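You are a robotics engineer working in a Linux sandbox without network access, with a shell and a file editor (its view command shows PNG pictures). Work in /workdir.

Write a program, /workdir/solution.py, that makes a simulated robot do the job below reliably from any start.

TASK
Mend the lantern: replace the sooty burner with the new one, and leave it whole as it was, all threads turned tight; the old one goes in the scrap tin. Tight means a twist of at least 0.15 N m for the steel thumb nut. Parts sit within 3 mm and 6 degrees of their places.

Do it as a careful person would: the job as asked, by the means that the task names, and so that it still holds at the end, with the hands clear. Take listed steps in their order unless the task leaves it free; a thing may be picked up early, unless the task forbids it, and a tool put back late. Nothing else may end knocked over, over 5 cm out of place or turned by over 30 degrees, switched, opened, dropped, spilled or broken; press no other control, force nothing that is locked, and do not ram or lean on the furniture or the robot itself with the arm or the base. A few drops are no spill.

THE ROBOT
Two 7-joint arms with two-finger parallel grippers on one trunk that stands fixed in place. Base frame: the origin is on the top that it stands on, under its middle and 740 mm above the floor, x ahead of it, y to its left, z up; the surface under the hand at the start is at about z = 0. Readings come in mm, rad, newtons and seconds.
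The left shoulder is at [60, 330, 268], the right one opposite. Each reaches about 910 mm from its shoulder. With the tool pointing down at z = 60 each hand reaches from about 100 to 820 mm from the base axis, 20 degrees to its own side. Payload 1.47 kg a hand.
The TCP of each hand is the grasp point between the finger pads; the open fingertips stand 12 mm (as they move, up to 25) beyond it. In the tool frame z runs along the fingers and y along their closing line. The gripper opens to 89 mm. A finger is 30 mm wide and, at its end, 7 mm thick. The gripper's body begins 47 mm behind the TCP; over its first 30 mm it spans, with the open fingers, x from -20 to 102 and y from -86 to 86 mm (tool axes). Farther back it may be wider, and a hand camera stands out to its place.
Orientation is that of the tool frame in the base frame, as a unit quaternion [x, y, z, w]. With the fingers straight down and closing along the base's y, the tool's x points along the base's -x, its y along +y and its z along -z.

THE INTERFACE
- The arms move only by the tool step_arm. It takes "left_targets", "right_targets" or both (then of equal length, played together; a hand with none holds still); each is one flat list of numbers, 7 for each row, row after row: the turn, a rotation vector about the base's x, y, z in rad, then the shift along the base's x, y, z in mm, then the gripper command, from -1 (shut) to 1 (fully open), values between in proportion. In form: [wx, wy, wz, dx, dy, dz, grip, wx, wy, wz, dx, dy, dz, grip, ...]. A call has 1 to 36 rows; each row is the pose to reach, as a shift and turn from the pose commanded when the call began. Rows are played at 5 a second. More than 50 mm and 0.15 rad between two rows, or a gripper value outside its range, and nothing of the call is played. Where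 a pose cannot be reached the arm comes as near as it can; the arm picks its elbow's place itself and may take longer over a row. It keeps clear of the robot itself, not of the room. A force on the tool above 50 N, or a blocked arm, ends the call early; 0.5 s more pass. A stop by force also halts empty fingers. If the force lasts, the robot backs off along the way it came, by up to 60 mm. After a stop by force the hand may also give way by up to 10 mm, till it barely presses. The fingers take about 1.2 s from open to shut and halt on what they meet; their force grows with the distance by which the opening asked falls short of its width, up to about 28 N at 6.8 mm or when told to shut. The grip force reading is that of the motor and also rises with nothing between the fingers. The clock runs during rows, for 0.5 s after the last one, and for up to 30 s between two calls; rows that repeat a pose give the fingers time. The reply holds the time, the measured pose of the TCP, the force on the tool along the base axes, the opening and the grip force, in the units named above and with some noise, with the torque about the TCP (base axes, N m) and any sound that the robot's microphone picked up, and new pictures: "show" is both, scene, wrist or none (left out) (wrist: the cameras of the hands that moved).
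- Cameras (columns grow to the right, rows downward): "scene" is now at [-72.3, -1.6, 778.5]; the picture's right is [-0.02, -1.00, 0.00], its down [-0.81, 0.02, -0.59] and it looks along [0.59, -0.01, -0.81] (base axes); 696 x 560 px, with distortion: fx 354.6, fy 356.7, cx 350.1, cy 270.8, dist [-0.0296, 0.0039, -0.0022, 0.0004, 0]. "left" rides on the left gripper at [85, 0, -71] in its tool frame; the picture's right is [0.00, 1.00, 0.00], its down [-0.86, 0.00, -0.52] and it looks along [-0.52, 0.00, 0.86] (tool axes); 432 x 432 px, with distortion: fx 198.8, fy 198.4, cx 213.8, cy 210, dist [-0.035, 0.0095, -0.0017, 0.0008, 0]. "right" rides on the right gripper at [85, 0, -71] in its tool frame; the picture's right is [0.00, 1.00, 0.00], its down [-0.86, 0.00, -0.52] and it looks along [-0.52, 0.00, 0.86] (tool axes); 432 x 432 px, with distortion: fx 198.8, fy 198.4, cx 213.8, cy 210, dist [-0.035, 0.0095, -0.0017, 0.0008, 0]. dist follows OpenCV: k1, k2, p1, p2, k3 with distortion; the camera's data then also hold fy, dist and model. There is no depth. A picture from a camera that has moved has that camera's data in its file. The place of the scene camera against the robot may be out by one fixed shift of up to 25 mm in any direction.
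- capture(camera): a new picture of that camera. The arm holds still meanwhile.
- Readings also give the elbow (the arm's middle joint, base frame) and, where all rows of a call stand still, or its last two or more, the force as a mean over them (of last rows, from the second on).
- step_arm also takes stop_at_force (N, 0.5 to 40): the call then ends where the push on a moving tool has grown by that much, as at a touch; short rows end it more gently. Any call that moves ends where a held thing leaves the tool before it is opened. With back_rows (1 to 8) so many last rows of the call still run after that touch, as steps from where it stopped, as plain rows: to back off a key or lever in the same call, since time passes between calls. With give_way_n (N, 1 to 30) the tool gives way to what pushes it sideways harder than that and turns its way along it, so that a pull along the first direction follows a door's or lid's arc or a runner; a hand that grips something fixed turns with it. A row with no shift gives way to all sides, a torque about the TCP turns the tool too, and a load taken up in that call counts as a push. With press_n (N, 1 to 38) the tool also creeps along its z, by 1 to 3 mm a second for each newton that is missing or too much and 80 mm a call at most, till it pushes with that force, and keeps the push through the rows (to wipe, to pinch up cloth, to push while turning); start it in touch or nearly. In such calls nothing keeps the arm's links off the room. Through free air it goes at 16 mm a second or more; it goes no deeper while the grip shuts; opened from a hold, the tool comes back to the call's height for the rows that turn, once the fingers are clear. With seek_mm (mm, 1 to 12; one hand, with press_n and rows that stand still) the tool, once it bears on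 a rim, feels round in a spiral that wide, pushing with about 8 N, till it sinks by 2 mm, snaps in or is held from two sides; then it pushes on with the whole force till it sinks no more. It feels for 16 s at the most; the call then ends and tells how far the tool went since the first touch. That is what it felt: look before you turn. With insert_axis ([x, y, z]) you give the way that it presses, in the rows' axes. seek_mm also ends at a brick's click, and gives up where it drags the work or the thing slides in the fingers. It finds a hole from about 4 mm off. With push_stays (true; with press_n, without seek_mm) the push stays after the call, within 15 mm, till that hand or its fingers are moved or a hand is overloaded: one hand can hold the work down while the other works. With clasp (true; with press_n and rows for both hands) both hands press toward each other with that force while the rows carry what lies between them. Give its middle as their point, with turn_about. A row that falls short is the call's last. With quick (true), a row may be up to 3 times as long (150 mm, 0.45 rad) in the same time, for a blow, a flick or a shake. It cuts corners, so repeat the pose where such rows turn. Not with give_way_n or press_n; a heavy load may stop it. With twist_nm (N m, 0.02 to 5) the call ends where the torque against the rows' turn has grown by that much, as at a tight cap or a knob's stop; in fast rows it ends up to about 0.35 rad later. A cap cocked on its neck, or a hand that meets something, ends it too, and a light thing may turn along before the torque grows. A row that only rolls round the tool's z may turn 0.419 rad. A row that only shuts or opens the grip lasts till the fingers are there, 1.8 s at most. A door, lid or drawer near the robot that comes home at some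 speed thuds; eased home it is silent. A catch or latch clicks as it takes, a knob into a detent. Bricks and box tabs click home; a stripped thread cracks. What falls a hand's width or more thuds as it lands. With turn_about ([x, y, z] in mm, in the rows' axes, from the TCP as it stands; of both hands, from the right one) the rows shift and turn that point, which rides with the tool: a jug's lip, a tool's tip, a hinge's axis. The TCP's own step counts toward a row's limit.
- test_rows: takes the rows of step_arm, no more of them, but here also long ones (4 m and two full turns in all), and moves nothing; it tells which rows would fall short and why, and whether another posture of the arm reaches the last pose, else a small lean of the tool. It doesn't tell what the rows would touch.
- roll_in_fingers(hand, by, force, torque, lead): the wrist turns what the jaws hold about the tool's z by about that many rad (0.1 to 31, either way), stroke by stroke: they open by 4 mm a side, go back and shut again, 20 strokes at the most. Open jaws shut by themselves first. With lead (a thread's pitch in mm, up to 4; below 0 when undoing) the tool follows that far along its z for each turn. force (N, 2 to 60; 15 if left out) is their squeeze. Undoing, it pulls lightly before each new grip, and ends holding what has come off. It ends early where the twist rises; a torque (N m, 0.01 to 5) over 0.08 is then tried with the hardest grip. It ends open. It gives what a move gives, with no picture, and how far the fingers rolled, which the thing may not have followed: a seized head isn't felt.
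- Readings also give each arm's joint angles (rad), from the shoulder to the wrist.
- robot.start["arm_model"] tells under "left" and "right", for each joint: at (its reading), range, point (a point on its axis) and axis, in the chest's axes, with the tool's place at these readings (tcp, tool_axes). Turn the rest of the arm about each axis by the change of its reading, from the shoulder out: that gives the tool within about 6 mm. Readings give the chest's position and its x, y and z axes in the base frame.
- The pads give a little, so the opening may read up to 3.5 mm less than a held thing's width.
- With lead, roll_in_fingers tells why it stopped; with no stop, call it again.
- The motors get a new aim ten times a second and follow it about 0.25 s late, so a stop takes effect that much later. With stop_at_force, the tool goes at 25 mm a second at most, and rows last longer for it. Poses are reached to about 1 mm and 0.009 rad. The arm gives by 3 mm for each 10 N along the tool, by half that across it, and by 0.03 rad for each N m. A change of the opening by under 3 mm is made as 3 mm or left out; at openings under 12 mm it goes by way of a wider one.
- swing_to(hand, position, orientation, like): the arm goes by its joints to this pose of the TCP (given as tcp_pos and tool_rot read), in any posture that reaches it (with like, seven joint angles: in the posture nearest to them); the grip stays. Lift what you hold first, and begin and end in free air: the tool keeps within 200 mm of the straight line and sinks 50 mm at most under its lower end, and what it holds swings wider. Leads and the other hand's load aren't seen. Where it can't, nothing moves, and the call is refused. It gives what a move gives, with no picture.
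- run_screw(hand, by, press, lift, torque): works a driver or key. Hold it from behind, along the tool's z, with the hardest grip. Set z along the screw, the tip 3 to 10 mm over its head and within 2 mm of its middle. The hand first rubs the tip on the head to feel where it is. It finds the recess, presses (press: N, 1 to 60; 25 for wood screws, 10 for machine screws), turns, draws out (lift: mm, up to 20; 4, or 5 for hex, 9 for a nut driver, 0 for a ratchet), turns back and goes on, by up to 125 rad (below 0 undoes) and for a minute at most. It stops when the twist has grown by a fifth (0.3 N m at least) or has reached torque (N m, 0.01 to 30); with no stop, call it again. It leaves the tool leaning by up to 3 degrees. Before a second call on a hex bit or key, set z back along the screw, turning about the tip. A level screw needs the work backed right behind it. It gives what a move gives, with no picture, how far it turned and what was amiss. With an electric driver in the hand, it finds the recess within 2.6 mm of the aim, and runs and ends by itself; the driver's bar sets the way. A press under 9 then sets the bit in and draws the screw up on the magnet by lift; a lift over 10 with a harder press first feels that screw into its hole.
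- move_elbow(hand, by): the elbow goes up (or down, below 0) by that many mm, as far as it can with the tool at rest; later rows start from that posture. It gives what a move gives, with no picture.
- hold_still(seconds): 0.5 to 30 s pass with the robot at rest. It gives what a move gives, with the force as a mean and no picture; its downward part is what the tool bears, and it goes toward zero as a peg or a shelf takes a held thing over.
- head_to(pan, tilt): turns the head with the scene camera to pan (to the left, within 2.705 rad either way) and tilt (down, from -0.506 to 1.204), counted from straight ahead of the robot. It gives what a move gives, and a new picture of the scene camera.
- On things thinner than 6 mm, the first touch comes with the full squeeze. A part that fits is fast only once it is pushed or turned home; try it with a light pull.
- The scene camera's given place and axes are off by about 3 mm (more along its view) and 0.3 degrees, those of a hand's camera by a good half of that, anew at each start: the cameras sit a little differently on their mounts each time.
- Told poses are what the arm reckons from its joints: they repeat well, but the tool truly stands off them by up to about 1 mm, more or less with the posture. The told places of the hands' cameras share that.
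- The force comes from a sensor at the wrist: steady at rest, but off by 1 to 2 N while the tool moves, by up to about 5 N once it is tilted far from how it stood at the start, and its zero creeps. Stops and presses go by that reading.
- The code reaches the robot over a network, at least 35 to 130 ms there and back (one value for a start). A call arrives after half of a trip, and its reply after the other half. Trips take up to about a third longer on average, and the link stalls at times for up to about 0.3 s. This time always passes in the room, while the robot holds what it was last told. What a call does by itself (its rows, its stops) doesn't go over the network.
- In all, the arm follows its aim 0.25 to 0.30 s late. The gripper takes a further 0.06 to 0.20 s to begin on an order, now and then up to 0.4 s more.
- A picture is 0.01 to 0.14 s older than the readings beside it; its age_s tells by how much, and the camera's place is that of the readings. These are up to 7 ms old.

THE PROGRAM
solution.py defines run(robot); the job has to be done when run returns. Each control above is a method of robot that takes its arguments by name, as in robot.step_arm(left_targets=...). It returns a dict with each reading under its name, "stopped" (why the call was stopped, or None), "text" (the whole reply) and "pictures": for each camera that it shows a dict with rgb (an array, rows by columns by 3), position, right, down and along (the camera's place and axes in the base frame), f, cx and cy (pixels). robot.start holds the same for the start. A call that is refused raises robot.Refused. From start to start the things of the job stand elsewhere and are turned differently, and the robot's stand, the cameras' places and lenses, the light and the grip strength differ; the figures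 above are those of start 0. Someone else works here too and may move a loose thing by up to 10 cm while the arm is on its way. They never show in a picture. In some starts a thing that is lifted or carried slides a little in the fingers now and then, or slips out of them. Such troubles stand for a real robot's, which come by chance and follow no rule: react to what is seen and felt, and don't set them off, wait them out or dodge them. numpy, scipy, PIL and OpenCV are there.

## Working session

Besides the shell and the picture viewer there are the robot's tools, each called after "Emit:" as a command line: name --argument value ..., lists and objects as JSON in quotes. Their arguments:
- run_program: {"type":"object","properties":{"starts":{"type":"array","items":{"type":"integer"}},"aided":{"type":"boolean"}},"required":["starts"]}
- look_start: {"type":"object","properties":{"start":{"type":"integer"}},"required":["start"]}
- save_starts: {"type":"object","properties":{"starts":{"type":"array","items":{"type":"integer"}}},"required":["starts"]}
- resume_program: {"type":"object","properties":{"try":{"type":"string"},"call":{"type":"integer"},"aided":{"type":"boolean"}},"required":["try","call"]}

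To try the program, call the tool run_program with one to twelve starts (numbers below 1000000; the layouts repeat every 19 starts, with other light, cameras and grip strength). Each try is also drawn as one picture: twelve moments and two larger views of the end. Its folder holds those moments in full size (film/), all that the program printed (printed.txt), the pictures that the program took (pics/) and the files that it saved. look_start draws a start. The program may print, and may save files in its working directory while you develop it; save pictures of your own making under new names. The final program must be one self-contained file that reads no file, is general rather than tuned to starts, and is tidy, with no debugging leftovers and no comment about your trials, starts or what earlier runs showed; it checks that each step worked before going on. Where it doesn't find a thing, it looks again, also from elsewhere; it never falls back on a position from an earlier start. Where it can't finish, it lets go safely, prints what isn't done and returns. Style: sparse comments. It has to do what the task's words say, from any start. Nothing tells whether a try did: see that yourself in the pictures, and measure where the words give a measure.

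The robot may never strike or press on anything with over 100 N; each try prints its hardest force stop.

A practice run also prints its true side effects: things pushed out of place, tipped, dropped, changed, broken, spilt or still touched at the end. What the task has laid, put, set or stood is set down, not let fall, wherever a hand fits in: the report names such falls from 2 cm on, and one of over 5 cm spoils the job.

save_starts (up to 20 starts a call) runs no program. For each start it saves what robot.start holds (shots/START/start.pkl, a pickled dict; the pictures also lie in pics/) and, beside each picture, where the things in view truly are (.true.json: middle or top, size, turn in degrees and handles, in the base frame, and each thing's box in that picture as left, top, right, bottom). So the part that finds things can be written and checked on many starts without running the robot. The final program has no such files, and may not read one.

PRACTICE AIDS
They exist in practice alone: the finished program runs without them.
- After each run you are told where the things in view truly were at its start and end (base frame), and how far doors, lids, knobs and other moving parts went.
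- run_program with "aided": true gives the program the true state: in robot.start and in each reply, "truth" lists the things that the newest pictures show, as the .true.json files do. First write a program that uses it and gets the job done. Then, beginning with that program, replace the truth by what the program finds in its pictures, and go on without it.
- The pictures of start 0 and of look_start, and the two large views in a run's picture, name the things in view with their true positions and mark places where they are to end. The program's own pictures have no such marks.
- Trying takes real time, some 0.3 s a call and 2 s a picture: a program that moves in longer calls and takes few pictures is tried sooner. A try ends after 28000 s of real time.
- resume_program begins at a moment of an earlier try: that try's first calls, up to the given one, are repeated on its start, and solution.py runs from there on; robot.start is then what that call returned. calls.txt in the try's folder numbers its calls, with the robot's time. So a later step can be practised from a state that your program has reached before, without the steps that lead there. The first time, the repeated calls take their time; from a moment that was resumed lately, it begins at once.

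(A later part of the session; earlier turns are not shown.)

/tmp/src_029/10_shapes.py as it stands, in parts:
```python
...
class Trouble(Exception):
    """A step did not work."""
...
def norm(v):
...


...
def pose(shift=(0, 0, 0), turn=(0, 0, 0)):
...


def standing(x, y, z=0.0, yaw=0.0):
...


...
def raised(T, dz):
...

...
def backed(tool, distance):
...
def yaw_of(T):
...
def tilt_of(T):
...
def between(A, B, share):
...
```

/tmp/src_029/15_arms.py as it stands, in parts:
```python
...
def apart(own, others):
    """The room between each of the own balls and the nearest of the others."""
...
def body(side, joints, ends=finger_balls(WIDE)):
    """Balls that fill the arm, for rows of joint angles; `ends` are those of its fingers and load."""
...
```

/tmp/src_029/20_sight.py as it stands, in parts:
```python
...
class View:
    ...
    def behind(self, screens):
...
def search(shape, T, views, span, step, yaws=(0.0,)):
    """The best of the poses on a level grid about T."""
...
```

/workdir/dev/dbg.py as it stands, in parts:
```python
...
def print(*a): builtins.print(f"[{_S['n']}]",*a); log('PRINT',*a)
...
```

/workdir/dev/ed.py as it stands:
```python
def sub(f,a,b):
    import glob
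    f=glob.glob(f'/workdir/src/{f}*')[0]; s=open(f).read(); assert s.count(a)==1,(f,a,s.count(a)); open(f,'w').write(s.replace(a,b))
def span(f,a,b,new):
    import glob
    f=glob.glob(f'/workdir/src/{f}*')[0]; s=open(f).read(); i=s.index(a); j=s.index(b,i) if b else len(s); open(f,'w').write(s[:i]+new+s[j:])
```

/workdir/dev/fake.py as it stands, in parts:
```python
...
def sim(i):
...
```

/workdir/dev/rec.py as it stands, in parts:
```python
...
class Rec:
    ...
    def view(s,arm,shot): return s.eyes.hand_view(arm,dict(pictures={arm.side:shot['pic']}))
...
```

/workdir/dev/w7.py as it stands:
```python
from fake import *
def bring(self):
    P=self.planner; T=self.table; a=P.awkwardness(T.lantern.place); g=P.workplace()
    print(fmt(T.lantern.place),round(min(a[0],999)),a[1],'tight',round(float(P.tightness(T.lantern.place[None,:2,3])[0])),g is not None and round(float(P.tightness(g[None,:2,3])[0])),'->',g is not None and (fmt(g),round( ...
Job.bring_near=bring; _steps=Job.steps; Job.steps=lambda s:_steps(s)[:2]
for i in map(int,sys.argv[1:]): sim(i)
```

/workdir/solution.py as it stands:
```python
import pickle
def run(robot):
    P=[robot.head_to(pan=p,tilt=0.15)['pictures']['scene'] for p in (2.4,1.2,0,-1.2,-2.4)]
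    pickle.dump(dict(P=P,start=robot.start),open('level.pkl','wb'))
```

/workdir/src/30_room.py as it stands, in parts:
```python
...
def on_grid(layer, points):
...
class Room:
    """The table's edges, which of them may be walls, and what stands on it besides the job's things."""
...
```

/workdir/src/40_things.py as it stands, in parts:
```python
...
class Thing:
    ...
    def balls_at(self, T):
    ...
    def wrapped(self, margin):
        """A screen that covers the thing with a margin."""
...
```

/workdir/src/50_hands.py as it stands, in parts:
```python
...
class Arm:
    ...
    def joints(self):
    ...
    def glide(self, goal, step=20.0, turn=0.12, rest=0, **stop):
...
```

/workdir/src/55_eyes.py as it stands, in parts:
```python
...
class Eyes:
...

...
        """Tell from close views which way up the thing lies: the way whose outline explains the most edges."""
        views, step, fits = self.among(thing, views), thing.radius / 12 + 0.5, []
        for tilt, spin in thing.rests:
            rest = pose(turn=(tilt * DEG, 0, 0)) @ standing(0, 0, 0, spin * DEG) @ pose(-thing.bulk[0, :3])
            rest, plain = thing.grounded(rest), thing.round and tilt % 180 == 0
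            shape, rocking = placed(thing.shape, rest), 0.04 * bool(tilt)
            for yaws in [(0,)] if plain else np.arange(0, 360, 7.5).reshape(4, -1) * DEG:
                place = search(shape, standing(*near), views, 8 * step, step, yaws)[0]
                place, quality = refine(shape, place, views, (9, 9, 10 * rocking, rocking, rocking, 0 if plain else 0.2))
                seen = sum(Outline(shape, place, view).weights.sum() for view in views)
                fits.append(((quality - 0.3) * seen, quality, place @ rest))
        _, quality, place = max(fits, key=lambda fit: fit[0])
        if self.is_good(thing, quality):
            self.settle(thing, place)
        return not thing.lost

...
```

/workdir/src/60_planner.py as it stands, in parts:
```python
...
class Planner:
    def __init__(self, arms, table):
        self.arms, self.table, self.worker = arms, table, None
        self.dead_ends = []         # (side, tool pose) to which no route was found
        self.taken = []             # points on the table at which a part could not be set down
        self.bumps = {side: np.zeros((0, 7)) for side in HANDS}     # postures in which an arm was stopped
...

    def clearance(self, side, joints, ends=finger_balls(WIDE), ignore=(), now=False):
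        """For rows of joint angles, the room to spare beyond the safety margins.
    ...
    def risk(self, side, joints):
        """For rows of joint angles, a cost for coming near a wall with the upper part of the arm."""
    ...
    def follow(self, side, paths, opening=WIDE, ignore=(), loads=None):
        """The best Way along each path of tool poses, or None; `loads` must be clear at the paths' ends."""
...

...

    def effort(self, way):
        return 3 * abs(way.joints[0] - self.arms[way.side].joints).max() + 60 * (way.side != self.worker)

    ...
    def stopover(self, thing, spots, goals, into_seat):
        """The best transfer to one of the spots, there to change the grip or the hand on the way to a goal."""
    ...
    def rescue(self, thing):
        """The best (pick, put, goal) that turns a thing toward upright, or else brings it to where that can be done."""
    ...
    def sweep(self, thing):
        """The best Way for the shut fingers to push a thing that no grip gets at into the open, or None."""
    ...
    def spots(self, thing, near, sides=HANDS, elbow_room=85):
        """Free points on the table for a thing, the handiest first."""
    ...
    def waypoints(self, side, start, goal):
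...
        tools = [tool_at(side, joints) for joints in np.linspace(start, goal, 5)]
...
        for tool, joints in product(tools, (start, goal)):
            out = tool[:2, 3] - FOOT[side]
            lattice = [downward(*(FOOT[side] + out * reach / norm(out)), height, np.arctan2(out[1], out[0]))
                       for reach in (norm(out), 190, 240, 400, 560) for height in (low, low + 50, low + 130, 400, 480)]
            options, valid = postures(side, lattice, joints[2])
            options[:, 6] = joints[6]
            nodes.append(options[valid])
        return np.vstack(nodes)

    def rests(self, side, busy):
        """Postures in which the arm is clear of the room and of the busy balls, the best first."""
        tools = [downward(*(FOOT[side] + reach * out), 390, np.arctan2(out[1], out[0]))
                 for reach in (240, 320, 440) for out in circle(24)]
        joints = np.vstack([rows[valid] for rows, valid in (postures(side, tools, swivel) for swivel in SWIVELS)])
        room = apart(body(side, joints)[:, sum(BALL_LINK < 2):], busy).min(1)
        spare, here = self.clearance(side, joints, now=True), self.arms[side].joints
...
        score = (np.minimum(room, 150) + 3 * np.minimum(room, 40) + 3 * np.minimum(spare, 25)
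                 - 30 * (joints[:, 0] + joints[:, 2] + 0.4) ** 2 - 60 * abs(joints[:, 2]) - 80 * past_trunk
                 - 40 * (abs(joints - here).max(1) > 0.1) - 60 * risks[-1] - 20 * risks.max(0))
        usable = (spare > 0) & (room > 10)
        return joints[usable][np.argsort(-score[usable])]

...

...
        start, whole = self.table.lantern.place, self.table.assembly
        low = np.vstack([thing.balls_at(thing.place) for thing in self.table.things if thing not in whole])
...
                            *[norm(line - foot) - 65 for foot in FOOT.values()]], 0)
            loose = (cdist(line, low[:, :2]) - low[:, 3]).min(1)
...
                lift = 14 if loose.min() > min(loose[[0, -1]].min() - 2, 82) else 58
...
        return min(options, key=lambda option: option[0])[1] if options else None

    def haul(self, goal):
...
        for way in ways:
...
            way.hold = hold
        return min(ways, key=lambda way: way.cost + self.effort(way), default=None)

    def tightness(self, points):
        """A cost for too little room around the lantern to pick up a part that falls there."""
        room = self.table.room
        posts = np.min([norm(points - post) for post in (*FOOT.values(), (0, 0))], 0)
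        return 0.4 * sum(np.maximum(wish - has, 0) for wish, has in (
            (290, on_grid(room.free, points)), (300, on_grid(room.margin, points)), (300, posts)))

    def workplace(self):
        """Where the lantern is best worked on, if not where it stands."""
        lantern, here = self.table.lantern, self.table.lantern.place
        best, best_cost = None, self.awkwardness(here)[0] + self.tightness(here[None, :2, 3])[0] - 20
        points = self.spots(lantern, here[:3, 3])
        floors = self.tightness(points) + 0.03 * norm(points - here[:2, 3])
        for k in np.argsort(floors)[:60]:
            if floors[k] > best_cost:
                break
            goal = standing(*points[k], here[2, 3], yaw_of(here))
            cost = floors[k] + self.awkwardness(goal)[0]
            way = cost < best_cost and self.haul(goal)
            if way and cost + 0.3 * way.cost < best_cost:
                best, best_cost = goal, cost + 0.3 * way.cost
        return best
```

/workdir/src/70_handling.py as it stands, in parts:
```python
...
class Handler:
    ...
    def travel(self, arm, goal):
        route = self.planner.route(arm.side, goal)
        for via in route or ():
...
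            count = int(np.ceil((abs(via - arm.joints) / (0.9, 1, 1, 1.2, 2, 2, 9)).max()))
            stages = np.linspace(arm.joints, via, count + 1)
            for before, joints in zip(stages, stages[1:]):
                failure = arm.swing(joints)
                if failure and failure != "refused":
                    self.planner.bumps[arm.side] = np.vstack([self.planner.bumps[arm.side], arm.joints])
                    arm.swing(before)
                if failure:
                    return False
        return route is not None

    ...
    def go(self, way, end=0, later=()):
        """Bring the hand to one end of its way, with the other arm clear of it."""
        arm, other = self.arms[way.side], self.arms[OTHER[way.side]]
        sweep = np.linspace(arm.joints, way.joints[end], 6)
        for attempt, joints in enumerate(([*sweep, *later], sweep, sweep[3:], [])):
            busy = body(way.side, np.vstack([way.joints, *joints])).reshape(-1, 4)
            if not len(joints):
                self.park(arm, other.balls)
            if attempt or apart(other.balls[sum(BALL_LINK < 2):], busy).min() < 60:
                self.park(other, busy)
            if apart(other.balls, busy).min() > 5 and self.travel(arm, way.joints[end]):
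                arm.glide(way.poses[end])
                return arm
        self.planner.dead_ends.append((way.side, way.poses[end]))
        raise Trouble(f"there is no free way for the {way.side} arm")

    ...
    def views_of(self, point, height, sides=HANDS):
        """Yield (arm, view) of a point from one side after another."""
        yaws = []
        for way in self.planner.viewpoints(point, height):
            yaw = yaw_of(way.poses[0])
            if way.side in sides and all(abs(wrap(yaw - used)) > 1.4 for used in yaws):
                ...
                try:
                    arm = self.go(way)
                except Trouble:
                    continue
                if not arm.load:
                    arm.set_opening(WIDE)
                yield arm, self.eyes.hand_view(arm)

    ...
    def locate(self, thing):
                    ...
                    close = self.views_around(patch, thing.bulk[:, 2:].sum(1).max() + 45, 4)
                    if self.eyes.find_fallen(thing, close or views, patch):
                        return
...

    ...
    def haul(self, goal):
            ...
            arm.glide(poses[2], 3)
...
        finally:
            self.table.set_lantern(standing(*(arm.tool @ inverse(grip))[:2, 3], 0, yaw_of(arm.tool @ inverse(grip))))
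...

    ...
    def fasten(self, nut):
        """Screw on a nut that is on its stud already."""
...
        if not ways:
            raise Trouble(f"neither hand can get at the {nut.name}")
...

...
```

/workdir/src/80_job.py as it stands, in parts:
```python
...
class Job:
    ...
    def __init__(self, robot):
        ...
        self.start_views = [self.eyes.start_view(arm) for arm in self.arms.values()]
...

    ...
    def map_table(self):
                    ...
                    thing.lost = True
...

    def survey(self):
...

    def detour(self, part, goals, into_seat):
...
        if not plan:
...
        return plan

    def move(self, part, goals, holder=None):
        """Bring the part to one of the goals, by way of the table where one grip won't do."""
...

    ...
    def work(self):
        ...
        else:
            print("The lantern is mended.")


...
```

```bash
cd /workdir/dev; cat > e24.py <<'E'
from ed import *
sub('60','''     # postures in which an arm was stopped
''','''     # postures in which an arm was stopped
        self.trails = {side: [] for side in HANDS}                  # the last postures that it passed
''')
sub('60','''        low, nodes = max(tools[0][2, 3], tools[-1][2, 3]), []
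''','''        low, nodes = max(tools[0][2, 3], tools[-1][2, 3]), self.trails[side][-10:]
''')
sub('60','''        """Postures around the straight way, with the hand nearer, farther and higher."""''','''        """Postures of the way that the arm came, and around the straight way: nearer, farther and higher."""''')
sub('70','''        for via in route or ():
''','''        for via in route or ():
            self.planner.trails[arm.side].append(arm.joints)
''')
sub('60','''        risks = self.risk(side, np.linspace(here, joints, 8).reshape(-1, 7)).reshape(8, -1)
''','''        swings = np.linspace(here, joints, 8).reshape(-1, 7)
        risks = self.risk(side, swings).reshape(8, -1)
        past_trunk = apart(body(side, swings), TRUNK).min(1).reshape(8, -1).min(0) < 0
''')
sub('60','''- 60 * abs(joints[:, 2])
''','''- 60 * abs(joints[:, 2]) - 80 * past_trunk
''')
span('60','    def haul(self, goal):','    def tightness','''    def course(self, goal):
        """Places for the lantern to pass on its way to the goal, round the loose things or else over them."""
        start, whole = self.table.lantern.place, self.table.assembly
        low = np.vstack([thing.balls_at(thing.place) for thing in self.table.things if thing not in whole])
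        across, options = np.cross(UP, (goal - start)[:3, 3]), []
        for bow in np.arange(-0.6, 0.61, 0.05):
            places = [pose(bow * np.sin(np.pi * share) * across) @ between(start, goal, share)
                      for share in np.linspace(0, 1, 5)]
            line = np.vstack([np.linspace(a[:2, 3], b[:2, 3], 6) for a, b in zip(places, places[1:])])
            fixed = np.min([on_grid(self.table.room.free, line), on_grid(self.table.room.margin, line),
                            norm(line) - 60, norm(line - (45, 0)) - 30, norm(line - (-80, 0)) - 30,
                            *[norm(line - foot) - 65 for foot in FOOT.values()]], 0)
            loose = (cdist(line, low[:, :2]) - low[:, 3]).min(1)
            if fixed.min() > min(fixed[[0, -1]].min() - 2, 85) and loose[-1] > 72:
                lift = 14 if loose.min() > min(loose[[0, -1]].min() - 2, 82) else 58
                options.append((lift + 10 * abs(bow) - min(loose.min(), fixed.min(), 130) / 10,
                                [raised(place, lift) for place in places]))
        return min(options, key=lambda option: option[0])[1] if options else None

    def haul(self, goal):
        """The best Way to carry the whole lantern to the goal, or None."""
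        start, hold, course = self.table.lantern.place, self.table.lantern.hold, self.course(goal)
        paths = [[backed(start @ grip, 62), *[place @ grip for place in (start, *course, goal)], backed(goal @ grip, 62)]
                 for grip in hold.grips if course]
        ways = [way for side in HANDS for way in self.follow(side, paths, hold.opening, self.table.assembly) if way]
        for way in ways:
            way.cost += 3 * (way.poses[2] - way.poses[1])[2, 3] + 0.6 * (np.pi - tilt_of(way.poses[1])) / DEG
            way.hold = hold
        return min(ways, key=lambda way: way.cost + self.effort(way), default=None)

''')
sub('60','[0] - 25\n','[0] - 20\n')
sub('70','''            arm.glide(poses[-3], 12, 0.06, rest=1)
''','''            for tool in poses[3:-2]:
                arm.glide(tool, 12, 0.06)
''')
# detour
span('80','    def detour(','    def move(','''    def detour(self, part, goals, into_seat):
        """A move after which the part is easier to bring to one of the goals, or None where no grip gets at it."""
        if part.toppled or not self.planner.picks(part):
            return not part.seated and self.planner.rescue(part)
        plan = self.planner.stopover(part, self.spots(part), goals, into_seat)
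        if not plan:
            raise Trouble(f"neither hand can bring the {part.name} to its place")
        return plan

''')
sub('60','''    def effort(self, way):''','''    def picks(self, thing):
        return [way for side in HANDS for way in self.ways(side, thing, thing.place, thing.seated, thing.hold).values()]

    def effort(self, way):''')
sub('70','''        ways = [way for side in HANDS for way in self.planner.ways(side, nut, nut.place, True, nut.hold).values()]
''','''        ways = self.planner.picks(nut)
''')
# locate
sub('70','''                    thing.place = standing(*patch, 0, yaw_of(thing.place))
''','')
sub('70','self.eyes.find_fallen(thing, close or views)','self.eyes.find_fallen(thing, close or views, patch)')
sub('55','def find_fallen(self, thing, views):','def find_fallen(self, thing, views, near):')
sub('55','search(shape, standing(*thing.place[:2, 3]), views, 8 * step','search(shape, standing(*near), views, 8 * step')
sub('70','''                arm = self.go(way)
                if not arm.load:
''','''                try:
                    arm = self.go(way)
                except Trouble:
                    continue
                if not arm.load:
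''')
# ghost clutter
sub('80','''        screens = [thing.wrapped(25) for thing in table.things]
        table.room = Room([view.behind(screens) for view in views], self.start_balls)
''','''        # A thing that has been moved since a picture was taken must not leave clutter behind.
        self.screens = [thing.wrapped(25) for thing in table.things] + [
            (solids, T) for solids, T in self.screens if any(gap(T, thing.place) < 130 for thing in table.things)]
        table.room = Room([view.behind(self.screens) for view in views], self.start_balls)
''')
sub('80','self.head_views = []','self.head_views, self.screens = [], []')
E
python e24.py; (timeout 570 python w7.py 0 1 2 3 4 5 6 7 8 9 > /tmp/f1.txt 2>&1 &  timeout 570 python w7.py 10 11 12 13 14 15 16 17 18 > /tmp/f2.txt 2>&1; wait); cat /tmp/f1.txt /tmp/f2.txt | sed 's/<<genexpr>[^>]*>//g; s/The lantern is mended.//' | paste - - 
```

```text
0  (647.0 75.0 0.0 y-151.0 t0.0) 20 left tight 7 False -> False 	    calls 11 swings 8 pics 3 t 18 cpu 8 [-12.   4. -11.]
1 (330.0 72.0 0.0 y-134.0 t0.0) 1 right tight 59 0 -> ('(380.0 335.0 0.0 y-134.0 t0.0)', 2, 'left', 'haul', 'left', 44) 	    calls 12 swings 9 pics 3 t 20 cpu 12 [ -6.  -9. -10.]
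2  (684.0 33.0 0.0 y-131.0 t0.0) 999 left tight 29 2 -> ('(625.0 125.0 0.0 y-131.0 t0.0)', 3, 'left', 'haul', 'left', 50) 	    calls 11 swings 8 pics 3 t 18 cpu 10 [ -8.   5. -11.]
3 (38.0 187.0 0.0 y-101.0 t0.0) 999 left tight 90 0 -> ('(310.0 -155.0 0.0 y-101.0 t0.0)', 1, 'left', 'haul', 'left', 56) 	    calls 13 swings 10 pics 3 t 22 cpu 16 [0. 0. 0.]
4 (170.0 116.0 0.0 y-90.0 t0.0) 50 right tight 60 37 -> ('(240.0 -85.0 0.0 y-90.0 t0.0)', 1, 'left', 'haul', 'right', 42) 	    calls 15 swings 12 pics 3 t 26 cpu 7 [-8.  4.  0.]
5 (191.0 174.0 0.0 y-104.0 t0.0) 61 right tight 66 14 -> ('(520.0 -190.0 0.0 y-104.0 t0.0)', 2, 'right', 'haul', 'right', 47) 	    calls 11 swings 8 pics 3 t 18 cpu 13 [-8. -0.  1.]
6 (100.0 151.0 0.0 y-124.0 t0.0) 999 left tight 60 16 -> ('(450.0 -330.0 0.0 y-124.0 t0.0)', 2, 'right', 'haul', 'right', 52) 	    calls 12 swings 9 pics 3 t 20 cpu 13 [-8. -6. -5.]
7  (620.0 -7.0 0.0 y-158.0 t0.0) 999 left tight 49 0 -> ('(380.0 -155.0 0.0 y-158.0 t0.0)', 3, 'left', 'haul', 'left', 46) 	    calls 10 swings 7 pics 3 t 16 cpu 8 [-9.  4. -8.]
8 (234.0 402.0 0.0 y-111.0 t0.0) 999 left tight 95 0 -> ('(310.0 -50.0 0.0 y-111.0 t0.0)', 1, 'right', 'haul', 'right', 58) 	    calls 11 swings 8 pics 3 t 18 cpu 10 [ 9. 17. -1.]
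9 (250.0 345.0 0.0 y-43.0 t0.0) 999 left tight 97 0 -> ('(345.0 -190.0 0.0 y-43.0 t0.0)', 1, 'left', 'haul', 'left', 57) 	    calls 9 swings 6 pics 3 t 14 cpu 13 [-6.  1. -3.]
10 (356.0 72.0 0.0 y-168.0 t0.0) 2 right tight 38 False -> False 	    calls 11 swings 8 pics 3 t 18 cpu 10 [  5.  -1. -14.]
11 (194.0 -78.0 0.0 y58.0 t0.0) 8 right tight 42 0 -> ('(310.0 90.0 0.0 y58.0 t0.0)', 1, 'right', 'haul', 'right', 43) 	    calls 17 swings 14 pics 3 t 30 cpu 15 [-19.   3.   5.]
12   (291.0 74.0 0.0 y-139.0 t0.0) 35 right tight 51 43 -> ('(275.0 20.0 0.0 y-139.0 t0.0)', 3, 'right', 'haul', 'right', 42) 	    calls 17 swings 14 pics 3 t 30 cpu 14 [  3.  -1. -16.]
13 (110.0 185.0 0.0 y-88.0 t0.0) 999 left tight 83 0 -> ('(485.0 20.0 0.0 y-88.0 t0.0)', 2, 'left', 'haul', 'left', 55) 	    calls 9 swings 6 pics 3 t 14 cpu 9 [-1.  3. -1.]
14  (600.0 -11.0 0.0 y-166.0 t0.0) 999 left tight 55 0 -> ('(590.0 125.0 0.0 y-166.0 t0.0)', 1, 'left', 'haul', 'left', 42) 	    calls 11 swings 8 pics 3 t 18 cpu 8 [-16.   7. -14.]
15 (345.0 -16.0 0.0 y65.0 t0.0) 1 right tight 46 False -> False 	    calls 14 swings 11 pics 3 t 24 cpu 5 [ -2.   4. -12.]
16  (595.0 88.0 0.0 y173.0 t0.0) 1 left tight 40 False -> False 	    calls 11 swings 8 pics 3 t 18 cpu 4 [-12.  -5. -12.]
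17  (506.0 -82.0 0.0 y179.0 t0.0) 17 left tight 47 0 -> ('(380.0 -120.0 0.0 y179.0 t0.0)', 2, 'left', 'haul', 'left', 42) 	    calls 10 swings 7 pics 3 t 16 cpu 9 [-13.   1. -13.]
18 (234.0 222.0 0.0 y-56.0 t0.0) 90 right tight 64 51 -> ('(275.0 125.0 0.0 y-56.0 t0.0)', 6, 'right', 'haul', 'right', 42) 	    calls 9 swings 6 pics 3 t 14 cpu 13 [-10.   6.  -5.]
```

```bash
cd /workdir/dev; (timeout 570 python fake.py 12 3 4 5 6 8 9 1 > /tmp/f1.txt 2>&1 &  timeout 570 python fake.py 7 11 13 15 17 18 2 14 > /tmp/f2.txt 2>&1; wait); cat /tmp/f1.txt /tmp/f2.txt
```

```text
12 <<genexpr>/go [ 1.8 -0.7  0.   1.7] r 189 79 79> <<genexpr>/go [ 2.4 -0.6  0.   1.8] r 79 79 88> lan:r While trying to bring the lantern within easy reach: there is no free way for the right arm
lan:l <go/views [ 2.4 -0.6  0.   1.8] r 120 78 78> <go/views [ 2.4 -0.6  0.   1.8] r 78 78 78> <go/views [ 1.6 -0.6  0.   1.8] r 78 78 90> fir:r sec:r hoo:l glo:r soo:l new:r glo:r hoo:l fir:r sec:r lan:l The lantern is mended.
    calls 481 swings 81 pics 49 t 795 cpu 110 [  3.  -1. -16.]
3 lan:l fir:l sec:l hoo:l glo:l soo:l new:l glo:l hoo:l fir:l sec:l lan:l The lantern is mended.
    calls 455 swings 58 pics 47 t 762 cpu 46 [0. 0. 0.]
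4 lan:r fir:l sec:l hoo:l glo:l soo:l new:l glo:l hoo:l fir:l sec:l lan:l The lantern is mended.
    calls 456 swings 60 pics 47 t 755 cpu 30 [-8.  4.  0.]
5 lan:r fir:r sec:r hoo:r glo:r soo:r new:r glo:r hoo:r fir:r sec:r lan:r The lantern is mended.
    calls 447 swings 50 pics 47 t 746 cpu 40 [-8. -0.  1.]
6 lan:r fir:r sec:r hoo:r glo:r soo:r new:r glo:r hoo:r fir:r sec:r lan:r The lantern is mended.
    calls 445 swings 48 pics 47 t 751 cpu 34 [-8. -6. -5.]
8 lan:r fir:r sec:r hoo:r glo:r soo:r new:r glo:r hoo:r fir:r sec:r lan:r The lantern is mended.
    calls 455 swings 58 pics 47 t 760 cpu 37 [ 9. 17. -1.]
9 lan:l fir:l sec:l hoo:l glo:l soo:l new:l glo:l hoo:l fir:l sec:l lan:l The lantern is mended.
    calls 451 swings 54 pics 47 t 755 cpu 48 [-6.  1. -3.]
1 lan:l fir:l sec:l hoo:l glo:l soo:l new:l glo:l hoo:l fir:l sec:l lan:l The lantern is mended.
    calls 446 swings 49 pics 47 t 735 cpu 30 [ -6.  -9. -10.]
7 <<genexpr>/clear [-0.7 -0.9  0.4  2.2] r 59 59 138> lan:l fir:l <<genexpr>/go [-0.2 -0.1  0.4  1.7] r 81 74 74> sec:l <<genexpr>/go [-0.7 -0.9  0.4  2.2] r 74 74 128> hoo:l <<genexpr>/go [-0.2 -0.1  0.4  1.7] r 128 74 74> <<genexpr>/go [-0.1  0.1  0.4  1. ] r 74 68 68> <<genexpr>/go [-0.9 -0.7  0.4  1.6] r 68 66 121> glo:l soo:l new:l glo:l hoo:l fir:l sec:l <<genexpr>/go [-0.2 -0.1  0.4  1.7] r 81 74 74> <<genexpr>/go [-0.7 -0.9  0.4  2.2] r 74 74 128> lan:l The lantern is mended.
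    calls 460 swings 63 pics 47 t 764 cpu 115 [-9.  4. -8.]
11 lan:r fir:r sec:r hoo:r glo:r soo:r new:r glo:r hoo:r fir:r sec:r lan:r The lantern is mended.
    calls 477 swings 80 pics 47 t 796 cpu 58 [-19.   3.   5.]
13 lan:l fir:l sec:l hoo:l glo:l soo:l new:l glo:l hoo:l fir:l sec:l lan:l The lantern is mended.
    calls 446 swings 49 pics 47 t 740 cpu 37 [-1.  3. -1.]
15 fir:r sec:l hoo:r glo:r soo:r new:r glo:r hoo:r fir:r sec:l The lantern is mended.
    calls 427 swings 57 pics 46 t 710 cpu 17 [ -2.   4. -12.]
17 <<genexpr>/clear [-0.7 -0.9  0.4  2.2] r 56 56 138> lan:l fir:l sec:l hoo:l glo:l <<genexpr>/go [ 1.3 -0.1  0.4  1.7] r 90 77 77> soo:l new:l glo:l hoo:l fir:l sec:l lan:l <<genexpr>/clear [ 0.8 -0.1  0.4  1.5] r 77 77 92> The lantern is mended.
    calls 450 swings 53 pics 47 t 739 cpu 44 [-13.   1. -13.]
18 lan:r fir:r sec:r hoo:r glo:r soo:r new:r glo:r hoo:r fir:r sec:r lan:r The lantern is mended.
    calls 448 swings 51 pics 47 t 735 cpu 34 [-10.   6.  -5.]
2 <<genexpr>/clear [-0.1 -0.2  0.4  1.8] r 68 68 95> lan:l fir:l sec:l hoo:l glo:l <<genexpr>/go [-0.2 -0.1  0.4  1.7] r 130 79 79> soo:l new:l glo:l hoo:l <<genexpr>/go [-0.7 -0.9  0.4  2.2] r 79 79 133> fir:l sec:l lan:l The lantern is mended.
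    calls 452 swings 55 pics 47 t 743 cpu 41 [ -8.   5. -11.]
14 <<genexpr>/clear [-0.2 -0.6  0.3  2. ] r 69 69 114> lan:l fir:l sec:l hoo:l glo:l soo:l new:l glo:l hoo:l fir:l sec:l lan:l The lantern is mended.
    calls 448 swings 51 pics 47 t 735 cpu 36 [-16.   7. -14.]
```

```bash
cd /workdir/dev; cat > w9.py <<'E'
from fake import *
_route=Planner.route
def route(self,side,goal):
    t=time.time(); r=_route(self,side,goal); a=self.arms[side]; room=self.table.room
    print('\n ROUTE',side,np.round(a.joints[:4],1),'->',np.round(goal[:4],1),r and np.round(np.array(r)[:,:4],1).tolist(),end=' ')
    if r is None:
        ch=[a.joints,*self.trails[side][::-1][:4]]
        for p,q in zip(ch,ch[1:]):
            L=np.linspace(p,q,12); print('\n   back',self.clearance(side,L,a.ends,[a.load],True).round(),apart(body(side,L),TRUNK).min().round(),end='')
        sys.exit()
    return r
Planner.route=route
_rests=Planner.rests
def rests(self,side,busy):
    r=_rests(self,side,busy); print('\n RESTS',side,len(r),np.round(r[:5,:4],1).tolist(),apart(body(side,r[:5])[:,sum(BALL_LINK<2):],busy).min(1).round(),end=''); return r
Planner.rests=rests
sim(int(sys.argv[1]))
E
python w9.py 12
```

```text
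12 
 RESTS left 82 [[-0.3, -0.1, 0.0, 1.7], [-0.5, -0.1, 0.0, 1.7], [0.0, -0.1, 0.0, 1.7], [0.3, -0.1, 0.0, 1.7], [0.5, -0.1, 0.0, 1.7]] [178. 184. 178. 183. 193.]
 ROUTE left [ 1.1 -0.6 -0.4  2. ] -> [-0.3 -0.1  0.   1.7] [[0.9, -0.3, -0.4, 1.8], [-0.3, -0.1, 0.0, 1.7]] 
 RESTS right 34 [[-0.2, -0.6, 0.4, 2.0], [0.8, -0.1, 0.0, 1.7], [0.1, -0.6, 0.4, 2.0], [0.3, -0.1, 0.4, 1.7], [1.3, -0.1, -0.4, 1.7]] [219. 175. 147. 175. 175.]
 ROUTE right [ 0.9 -0.3 -0.3  1.8] -> [-0.2 -0.6  0.4  2. ] [[-0.2, -0.6, 0.4, 2.0]] 
 ROUTE right [-0.2 -0.6  0.4  2. ] -> [ 1.1 -0.1  0.   2. ] [[1.1, -0.1, 0.0, 2.0]] 
 RESTS left 26 [[0.8, -0.1, -0.4, 1.7], [-0.3, -0.1, 0.0, 1.7], [0.3, -0.1, 0.0, 1.7], [0.5, -0.1, -0.4, 1.7], [0.0, -0.1, 0.0, 1.7]] [103.  35.  69.  86.  50.]
 ROUTE left [-0.3 -0.1  0.   1.7] -> [ 0.8 -0.1 -0.4  1.7] [[0.8, -0.1, -0.4, 1.7]] 
 ROUTE right [ 1.1 -0.1  0.   2. ] -> [ 1.4 -0.2  0.   2. ] [[1.4, -0.2, 0.0, 2.0]] 
 RESTS right 7 [[1.7, -0.6, 0.4, 2.0], [1.8, -0.1, 0.0, 1.7], [2.4, -0.5, 0.0, 2.0], [1.3, -0.1, 0.4, 1.7], [2.3, -0.1, -0.4, 1.7]] [117.  30. 103.  34.  27.]
 ROUTE right [ 1.4 -0.2  0.   2. ] -> [ 1.7 -0.6  0.4  2. ] [[1.8, -0.7, 0.0, 1.7], [2.4, -0.6, 0.0, 1.8], [1.7, -0.6, 0.4, 2.0]] <<genexpr>/go [ 1.8 -0.7  0.   1.7] r 189 79 79> <<genexpr>/go [ 2.4 -0.6  0.   1.8] r 79 79 88> 
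 ROUTE left [ 0.8 -0.1 -0.4  1.7] -> [ 1.  -0.1  0.4  2. ] [[1.0, -0.1, 0.4, 2.0]] lan:r 
 RESTS left 23 [[-1.3, -0.1, 0.4, 1.7], [0.8, -0.1, -0.4, 1.7], [0.3, -0.1, 0.0, 1.7], [0.5, -0.1, 0.0, 1.7], [0.5, -0.1, -0.4, 1.7]] [64. 73. 40. 51. 55.]
 ROUTE left [ 1.  -0.1  0.4  2. ] -> [-1.3 -0.1  0.4  1.7] [[-1.3, -0.1, 0.4, 1.7]] 
 ROUTE right [ 1.7 -0.6  0.4  2. ] -> [ 1.1 -0.   0.   2. ] None 
   back [16. 19. 19. 20. 21. 23. 19. 16. 13. 11.  9.  8.] 30.0
   back [ 8.  7.  6.  6.  4.  2.  1. -0. -1. -1. -1. -1.] 24.0
   back [-1. 11. 19. 22. 25. 16. 20. 33. 42. 47. 32. 22.] 24.0
   back [22. 28. 35. 45. 57. 67. 62. 60. 59. 61. 64. 68.] 113.0
```

```bash
cd /workdir/dev; python - <<'E'
from ed import *
sub('60','80 * past_trunk','250 * past_trunk')
sub('70','''        for attempt, joints in enumerate(([*sweep, *later], sweep, sweep[3:], [])):
''','''        trail = self.planner.trails[way.side][-3:]
        for attempt, joints in enumerate(([*sweep, *later], sweep, [*sweep[3:], *trail], [])):
''')
E
(timeout 500 python fake.py 12 4 > /tmp/f1.txt 2>&1 &  timeout 500 python fake.py 11 15 3 > /tmp/f2.txt 2>&1; wait); cat /tmp/f1.txt /tmp/f2.txt; cd ..; python dev/mk.py
```

```text
12 lan:r fir:r sec:r hoo:r glo:r soo:r soo:l new:r While trying to fit the new burner: there is no free way for the right arm
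new:r While trying to fit the new burner: there is no free way for the right arm
new:r While trying to fit the new burner: there is no free way for the right arm
new:r While trying to fit the new burner: there is no free way for the right arm
new:r While trying to fit the new burner: there is no free way for the right arm
new:r While trying to fit the new burner: there is no free way for the right arm
new:r While trying to fit the new burner: there is no free way for the right arm
Not done: fit the new burner; fit the globe; fit the hood; fit the first thumb nut; fit the second thumb nut; stand the lantern where it stood; move the hands clear
    calls 253 swings 47 pics 29 t 411 cpu 279 [  3.  -1. -16.]
4 lan:r fir:l sec:l hoo:l glo:l soo:l new:l glo:l hoo:l fir:l sec:l lan:l The lantern is mended.
    calls 456 swings 60 pics 47 t 755 cpu 29 [-8.  4.  0.]
11 lan:r fir:r sec:r hoo:r glo:r soo:r new:r glo:r hoo:r fir:r sec:r lan:r The lantern is mended.
    calls 477 swings 80 pics 47 t 796 cpu 54 [-19.   3.   5.]
15 fir:r sec:l hoo:r glo:r soo:r new:r glo:r hoo:r fir:r sec:l The lantern is mended.
    calls 427 swings 57 pics 46 t 710 cpu 18 [ -2.   4. -12.]
3 lan:l fir:l sec:l hoo:l glo:l soo:l new:l glo:l hoo:l fir:l sec:l lan:l The lantern is mended.
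    calls 455 swings 58 pics 47 t 762 cpu 41 [0. 0. 0.]
104224
```

```bash
cd /workdir/dev; timeout 200 python w8.py 12 8 | tail -45 | cut -c1-220 | head -60; python w9.py 12 | tail -32 | cut -c1-260
```

```text
 ROUTE left [ 1.  -0.1 -0.4  1.7 -0.1  1.6  0. ] -> [-0.3 -0.1  0.   1.7  0.   1.6 -0. ] 1 wall 67 74 clr [27. 34.] other [ 1.  -0.3  0.   2.2] 0.0 
 ROUTE right [ 1.  -0.3  0.   2.2  0.   1.2 -0. ] -> [ 1.1 -0.2  0.   2.2  0.   1.2  1.6] 1 wall 97 112 clr [48. 48.] other [-0.3 -0.1  0.   1.7] 0.0 
 ROUTE right [ 1.1 -0.2  0.   2.2  0.   1.2  1.6] -> [ 1.  -0.2  0.   2.2  0.   1.2 -1.6] 1 wall 112 111 clr [48. 48.] other [-0.3 -0.1  0.   1.7] 0.0 fir:r 
 ROUTE right [ 1.  -0.2  0.   2.2  0.   1.2 -1.6] -> [ 1.1 -0.4  0.   2.3  0.   1.2  0.3] 1 wall 111 78 clr [48. 38.] other [-0.3 -0.1  0.   1.7] 0.0 
 ROUTE right [ 1.1 -0.4  0.   2.3  0.   1.2 -0.4] -> [ 1.2  0.5  0.   1.8  0.   0.8 -0.3] 2 wall 78 159 clr [26. 41.] other [-0.3 -0.1  0.   1.7] 1.0 sec:r 
 ROUTE right [ 1.2  0.5  0.   1.8  0.   0.8 -0.3] -> [ 1.  -0.   0.   2.   0.   1.2  0.3] 2 wall 159 135 clr [28. 35.] other [-0.3 -0.1  0.   1.7] 0.8 
 ROUTE right [ 1.  -0.   0.   2.   0.   1.2 -0.5] -> [ 0.6  0.   0.   2.6  0.   0.6 -0.9] 2 wall 135 98 clr [26. 58.] other [-0.3 -0.1  0.   1.7] 0.8 hoo:r 
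 ROUTE right [ 0.6 -0.   0.   2.6  0.   0.6 -0.9] -> [ 1.  -0.2  0.   2.2  0.   1.2  0.3] 2 wall 98 110 clr [28. 27.] other [-0.3 -0.1  0.   1.7] 0.8 
 ROUTE right [ 1.  -0.2  0.   2.2  0.   1.2  0.3] -> [ 0.6  0.3  0.   2.   0.   0.8 -0.1] 2 wall 110 82 clr [13. 42.] other [-0.3 -0.1  0.   1.7] 0.9 glo:r 
 ROUTE right [ 0.6  0.3  0.   2.   0.   0.9 -0.1] -> [ 1.  -0.2  0.   2.3  0.   1.   0.3] 2 wall 82 119 clr [21. 18.] other [-0.3 -0.1  0.   1.7] 0.8 
 ROUTE right [ 0.8 -0.2  0.   2.4  0.   1.   0.1] -> [ 0.8  0.3  0.   2.   0.   0.9 -1.5] 1 wall 108 141 clr [44. -9.] other [-0.3 -0.1  0.   1.7] 0.0 soo:r 
 ROUTE right [ 0.8  0.3  0.   1.9  0.   0.9 -1.5] -> [ 1.  -0.2  0.   2.2  0.   1.1 -0.3] 1 wall 140 113 clr [-13.  54.] other [-0.3 -0.1  0.   1.7] 0.0 
 ROUTE right [ 1.  -0.2  0.   2.2  0.   1.1 -0.3] -> [ 0.8 -0.3  0.   2.8  0.   0.6 -2.1] 2 wall 113 90 clr [25. 42.] other [-0.3 -0.1  0.   1.7] 0.8 soo:l 
 ROUTE right [ 0.8 -0.4  0.   2.8  0.   0.7 -2.1] -> [ 1.8 -0.1  0.   1.7  0.   1.6  0. ] 2 wall 82 85 clr [23.  3.] other [-0.3 -0.1  0.   1.7] 1.0 
 ROUTE left [-0.3 -0.1  0.   1.7  0.   1.6 -0. ] -> [1.1 0.3 0.  2.1 0.  0.8 1.2] 2 wall 74 100 clr [34. 19.] other [ 1.8 -0.1  0.   1.7] 1.0 
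 ROUTE right [ 1.8 -0.1  0.   1.7  0.   1.6  0. ] -> [ 0.8 -0.1  0.   1.7  0.   1.6  0. ] 3 wall 85 133 clr [ 3. 22.] other [1.1 0.3 0.  2.1] 1.9 
 ROUTE left [1.1 0.3 0.  2.1 0.  0.7 1.2] -> [ 1.   0.1  0.4  2.3 -0.1  0.8  0.3] 2 wall 103 86 clr [12. 15.] other [ 0.8 -0.1  0.   1.7] 0.4 new:r 
 ROUTE left [ 1.   0.1  0.4  2.3 -0.1  0.7  0.3] -> [ 0.5 -0.1 -0.4  1.7 -0.1  1.6  0. ] None wall 89 76 clr [22. 36.] other [ 0.8 -0.1  0.   1.7] 3.4 
 ROUTE left [ 1.   0.1  0.4  2.3 -0.1  0.7  0.3] -> [ 0.3 -0.1  0.   1.7  0.   1.6  0. ] None wall 89 81 clr [22. 41.] other [ 0.8 -0.1  0.   1.7] 2.4 
 ROUTE left [ 1.   0.1  0.4  2.3 -0.1  0.7  0.3] -> [ 0.  -0.1  0.   1.7  0.   1.6 -0. ] None wall 89 85 clr [22. 45.] other [ 0.8 -0.1  0.   1.7] 3.8 
 ROUTE left [ 1.   0.1  0.4  2.3 -0.1  0.7  0.3] -> [ 0.5 -0.1 -0.4  1.7 -0.1  1.6  0. ] None wall 89 76 clr [22. 36.] other [ 0.8 -0.1  0.   1.7] 3.2 
 ROUTE left [ 1.   0.1  0.4  2.3 -0.1  0.7  0.3] -> [ 0.3 -0.1  0.   1.7  0.   1.6  0. ] None wall 89 81 clr [22. 41.] other [ 0.8 -0.1  0.   1.7] 2.6 
 ROUTE left [ 1.   0.1  0.4  2.3 -0.1  0.7  0.3] -> [ 0.  -0.1  0.   1.7  0.   1.6 -0. ] None wall 89 85 clr [22. 45.] other [ 0.8 -0.1  0.   1.7] 3.8 
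 ROUTE left [ 1.   0.1  0.4  2.3 -0.1  0.7  0.3] -> [ 0.8 -0.1 -0.4  1.7 -0.1  1.6  0. ] None wall 89 75 clr [22. 35.] other [ 0.8 -0.1  0.   1.7] 1.7 
 ROUTE left [ 1.   0.1  0.4  2.3 -0.1  0.7  0.3] -> [ 0.5 -0.1 -0.4  1.7 -0.1  1.6  0. ] None wall 89 76 clr [22. 36.] other [ 0.8 -0.1  0.   1.7] 2.9 
 ROUTE left [ 1.   0.1  0.4  2.3 -0.1  0.7  0.3] -> [ 0.3 -0.1  0.   1.7  0.   1.6  0. ] None wall 89 81 clr [22. 41.] other [ 0.8 -0.1  0.   1.7] 2.3 
 ROUTE left [ 1.   0.1  0.4  2.3 -0.1  0.7  0.3] -> [ 0.8 -0.1 -0.4  1.7 -0.1  1.6  0. ] None wall 89 75 clr [22. 35.] other [ 0.8 -0.1  0.   1.7] 1.8 
 ROUTE left [ 1.   0.1  0.4  2.3 -0.1  0.7  0.3] -> [ 0.5 -0.1 -0.4  1.7 -0.1  1.6  0. ] None wall 89 76 clr [22. 36.] other [ 0.8 -0.1  0.   1.7] 3.2 
 ROUTE left [ 1.   0.1  0.4  2.3 -0.1  0.7  0.3] -> [ 0.3 -0.1  0.   1.7  0.   1.6  0. ] None wall 89 81 clr [22. 41.] other [ 0.8 -0.1  0.   1.7] 2.5 While trying to fit the new burner: there is no free way for the righ

 ROUTE left [ 1.   0.1  0.4  2.3 -0.1  0.7  0.3] -> [-0.3 -0.1  0.   1.7  0.   1.6 -0. ] None wall 89 74 clr [22. 37.] other [ 0.8 -0.1  0.   1.7] 4.1 
 ROUTE left [ 1.   0.1  0.4  2.3 -0.1  0.7  0.3] -> [ 0.  -0.1  0.   1.7  0.   1.6 -0. ] None wall 89 85 clr [22. 48.] other [ 0.8 -0.1  0.   1.7] 3.7 
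 ROUTE left [ 1.   0.1  0.4  2.3 -0.1  0.7  0.3] -> [-0.5 -0.1  0.   1.7  0.   1.6  0. ] None wall 89 64 clr [22. 27.] other [ 0.8 -0.1  0.   1.7] 4.2 
 ROUTE right [ 0.8 -0.1  0.   1.7  0.   1.6  0. ] -> [ 1.  -0.3  0.   2.2  0.   1.3 -0. ] 1 wall 133 95 clr [68. 22.] other [1.  0.1 0.4 2.3] 0.0 new:r 
 ROUTE left [ 1.   0.1  0.4  2.3 -0.1  0.7  0.3] -> [ 0.5 -0.1  0.   1.7  0.   1.6  0. ] None wall 89 79 clr [22. 42.] other [ 1.  -0.3  0.   2.2] 0.3 
 ROUTE left [ 1.   0.1  0.4  2.3 -0.1  0.7  0.3] -> [ 0.8 -0.1 -0.4  1.7 -0.1  1.6  0. ] None wall 89 75 clr [22. 38.] other [ 1.  -0.3  0.   2.2] 0.5 
 ROUTE left [ 1.   0.1  0.4  2.3 -0.1  0.7  0.3] -> [ 0.5 -0.1 -0.4  1.7 -0.1  1.6  0. ] None wall 89 76 clr [22. 39.] other [ 1.  -0.3  0.   2.2] 0.6 
 ROUTE left [ 1.   0.1  0.4  2.3 -0.1  0.7  0.3] -> [ 0.5 -0.1  0.   1.7  0.   1.6  0. ] None wall 89 79 clr [22. 42.] other [ 1.  -0.3  0.   2.2] 0.3 
 ROUTE left [ 1.   0.1  0.4  2.3 -0.1  0.7  0.3] -> [ 0.8 -0.1 -0.4  1.7 -0.1  1.6  0. ] None wall 89 75 clr [22. 38.] other [ 1.  -0.3  0.   2.2] 0.4 
 ROUTE left [ 1.   0.1  0.4  2.3 -0.1  0.7  0.3] -> [ 0.5 -0.1 -0.4  1.7 -0.1  1.6  0. ] None wall 89 76 clr [22. 39.] other [ 1.  -0.3  0.   2.2] 0.6 
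 ROUTE left [ 1.   0.1  0.4  2.3 -0.1  0.7  0.3] -> [ 0.8 -0.1 -0.4  1.7 -0.1  1.6  0. ] None wall 89 75 clr [22. 38.] other [ 1.  -0.3  0.   2.2] 0.4 
 ROUTE left [ 1.   0.1  0.4  2.3 -0.1  0.7  0.3] -> [ 0.5 -0.1 -0.4  1.7 -0.1  1.6  0. ] None wall 89 76 clr [22. 39.] other [ 1.  -0.3  0.   2.2] 0.5 
 ROUTE left [ 1.   0.1  0.4  2.3 -0.1  0.7  0.3] -> [ 0.3 -0.1  0.   1.7  0.   1.6  0. ] None wall 89 81 clr [22. 44.] other [ 1.  -0.3  0.   2.2] 0.4 
 ROUTE right [ 1.  -0.3  0.   2.2  0.   1.3 -0. ] -> [ 0.8 -0.1  0.   1.7  0.   1.6  0. ] 1 wall 95 133 clr [22. 68.] other [1.  0.1 0.4 2.3] 0.0 
 ROUTE left [ 1.   0.1  0.4  2.3 -0.1  0.7  0.3] -> [ 0.8 -0.1 -0.4  1.7 -0.1  1.6  0. ]
 ROUTE right [ 1.4 -0.2  0.   2. ] -> [ 1.8 -0.1  0.   1.7] [[1.8, -0.1, 0.0, 1.7]] 
 ROUTE left [ 0.8 -0.1 -0.4  1.7] -> [ 1.  -0.1  0.4  2. ] [[1.0, -0.1, 0.4, 2.0]] lan:r 
 RESTS left 7 [[1.0, -0.1, -0.4, 1.7], [0.8, -0.1, -0.4, 1.7], [0.5, -0.1, 0.0, 1.7], [0.5, -0.1, -0.4, 1.7], [-1.3, -0.1, 0.4, 1.7]] [44. 31. 22. 22. 21.]
 ROUTE left [ 1.  -0.1  0.4  2. ] -> [ 1.  -0.1 -0.4  1.7] [[1.0, -0.1, -0.4, 1.7]] 
 ROUTE right [ 1.8 -0.1  0.   1.7] -> [ 1.1 -0.   0.   2. ] [[1.1, -0.0, 0.0, 2.0]] 
 ROUTE right [ 1.  -0.2  0.   2.2] -> [ 1.  -0.3  0.   2.2] [[1.0, -0.3, 0.0, 2.2]] 
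 RESTS left 31 [[-0.3, -0.1, 0.0, 1.7], [0.0, -0.1, 0.0, 1.7], [-0.5, -0.1, 0.0, 1.7], [0.3, -0.1, 0.0, 1.7], [-0.8, -0.1, 0.4, 1.7]] [178. 191. 171. 141. 169.]
 ROUTE left [ 1.  -0.1 -0.4  1.7] -> [-0.3 -0.1  0.   1.7] [[-0.3, -0.1, 0.0, 1.7]] 
 ROUTE right [ 1.  -0.3  0.   2.2] -> [ 1.1 -0.2  0.   2.2] [[1.1, -0.2, 0.0, 2.2]] 
 ROUTE right [ 1.1 -0.2  0.   2.2] -> [ 1.  -0.2  0.   2.2] [[1.0, -0.2, 0.0, 2.2]] fir:r 
 ROUTE right [ 1.  -0.2  0.   2.2] -> [ 1.1 -0.4  0.   2.3] [[1.1, -0.4, 0.0, 2.3]] 
 ROUTE right [ 1.1 -0.4  0.   2.3] -> [1.2 0.5 0.  1.8] [[1.1, -0.3, 0.0, 2.2], [1.2, 0.5, 0.0, 1.8]] sec:r 
 ROUTE right [1.2 0.5 0.  1.8] -> [ 1. -0.  0.  2.] [[1.0, 0.1, 0.0, 1.9], [1.0, -0.0, 0.0, 2.0]] 
 ROUTE right [ 1. -0.  0.  2.] -> [0.6 0.  0.  2.6] [[0.9, -0.1, 0.0, 2.0], [0.6, 0.0, 0.0, 2.6]] hoo:r 
 ROUTE right [ 0.6 -0.   0.   2.6] -> [ 1.  -0.2  0.   2.2] [[0.9, -0.2, 0.0, 2.1], [1.0, -0.2, 0.0, 2.2]] 
 ROUTE right [ 1.  -0.2  0.   2.2] -> [0.6 0.3 0.  2. ] [[0.8, -0.3, 0.0, 2.2], [0.6, 0.3, 0.0, 2.0]] glo:r 
 ROUTE right [0.6 0.3 0.  2. ] -> [ 1.  -0.2  0.   2.3] [[0.8, -0.2, 0.0, 2.3], [1.0, -0.2, 0.0, 2.3]] 
 ROUTE right [ 0.8 -0.2  0.   2.4] -> [0.8 0.3 0.  2. ] [[0.8, 0.3, 0.0, 2.0]] soo:r 
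 ROUTE right [0.8 0.3 0.  1.9] -> [ 1.  -0.2  0.   2.2] [[1.0, -0.2, 0.0, 2.2]] 
 ROUTE right [ 1.  -0.2  0.   2.2] -> [ 0.8 -0.3  0.   2.8] [[0.9, -0.2, 0.0, 2.2], [0.8, -0.3, 0.0, 2.8]] soo:l 
 RESTS right 9 [[1.8, -0.1, 0.0, 1.7], [1.3, -0.1, 0.4, 1.7], [2.3, -0.1, -0.4, 1.7], [-0.4, -0.9, 0.4, 2.2], [2.4, -0.5, 0.0, 2.0]] [ 45.  45.  45.  14. 143.]
 ROUTE right [ 0.8 -0.4  0.   2.8] -> [ 1.8 -0.1  0.   1.7] [[1.3, -0.2, 0.0, 1.8], [1.8, -0.1, 0.0, 1.7]] 
 ROUTE left [-0.3 -0.1  0.   1.7] -> [1.1 0.3 0.  2.1] [[0.4, -0.2, 0.0, 1.6], [1.1, 0.3, 0.0, 2.1]] 
 RESTS right 12 [[0.8, -0.1, 0.0, 1.7], [0.3, -0.1, 0.4, 1.7], [1.3, -0.1, -0.4, 1.7], [1.8, -0.1, 0.0, 1.7], [1.3, -0.1, 0.4, 1.7]] [32. 32. 32. 45. 45.]
 ROUTE right [ 1.8 -0.1  0.   1.7] -> [ 0.8 -0.1  0.   1.7] [[1.3, -0.5, 0.0, 1.7], [0.8, -0.1, 0.0, 1.5], [0.8, -0.1, 0.0, 1.7]] 
 ROUTE left [1.1 0.3 0.  2.1] -> [1.  0.1 0.4 2.3] [[1.0, 0.1, 0.4, 2.2], [1.0, 0.1, 0.4, 2.3]] new:r 
 RESTS left 12 [[0.5, -0.1, -0.4, 1.7], [0.3, -0.1, 0.0, 1.7], [0.0, -0.1, 0.0, 1.7], [0.2, -0.1, -0.4, 1.7], [0.8, -0.1, -0.4, 1.7]] [52. 31. 23. 36. 31.]
 ROUTE left [1.  0.1 0.4 2.3] -> [ 0.5 -0.1 -0.4  1.7] None 
   back [22. 23. 24. 25. 27. 28. 30. 32. 34. 37. 39. 42.] 74.0
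   back [42. 43. 44. 42. 42. 39. 35. 32. 30. 26. 19. 12.] 105.0
   back [ 12. -19. -49. -59. -77. -82. -54. -73. -62. -44. -12.  20.] 178.0
   back [20. 24. 27. 29. 32. 35. 37. 38. 37. 36. 35. 34.] 199.0
```

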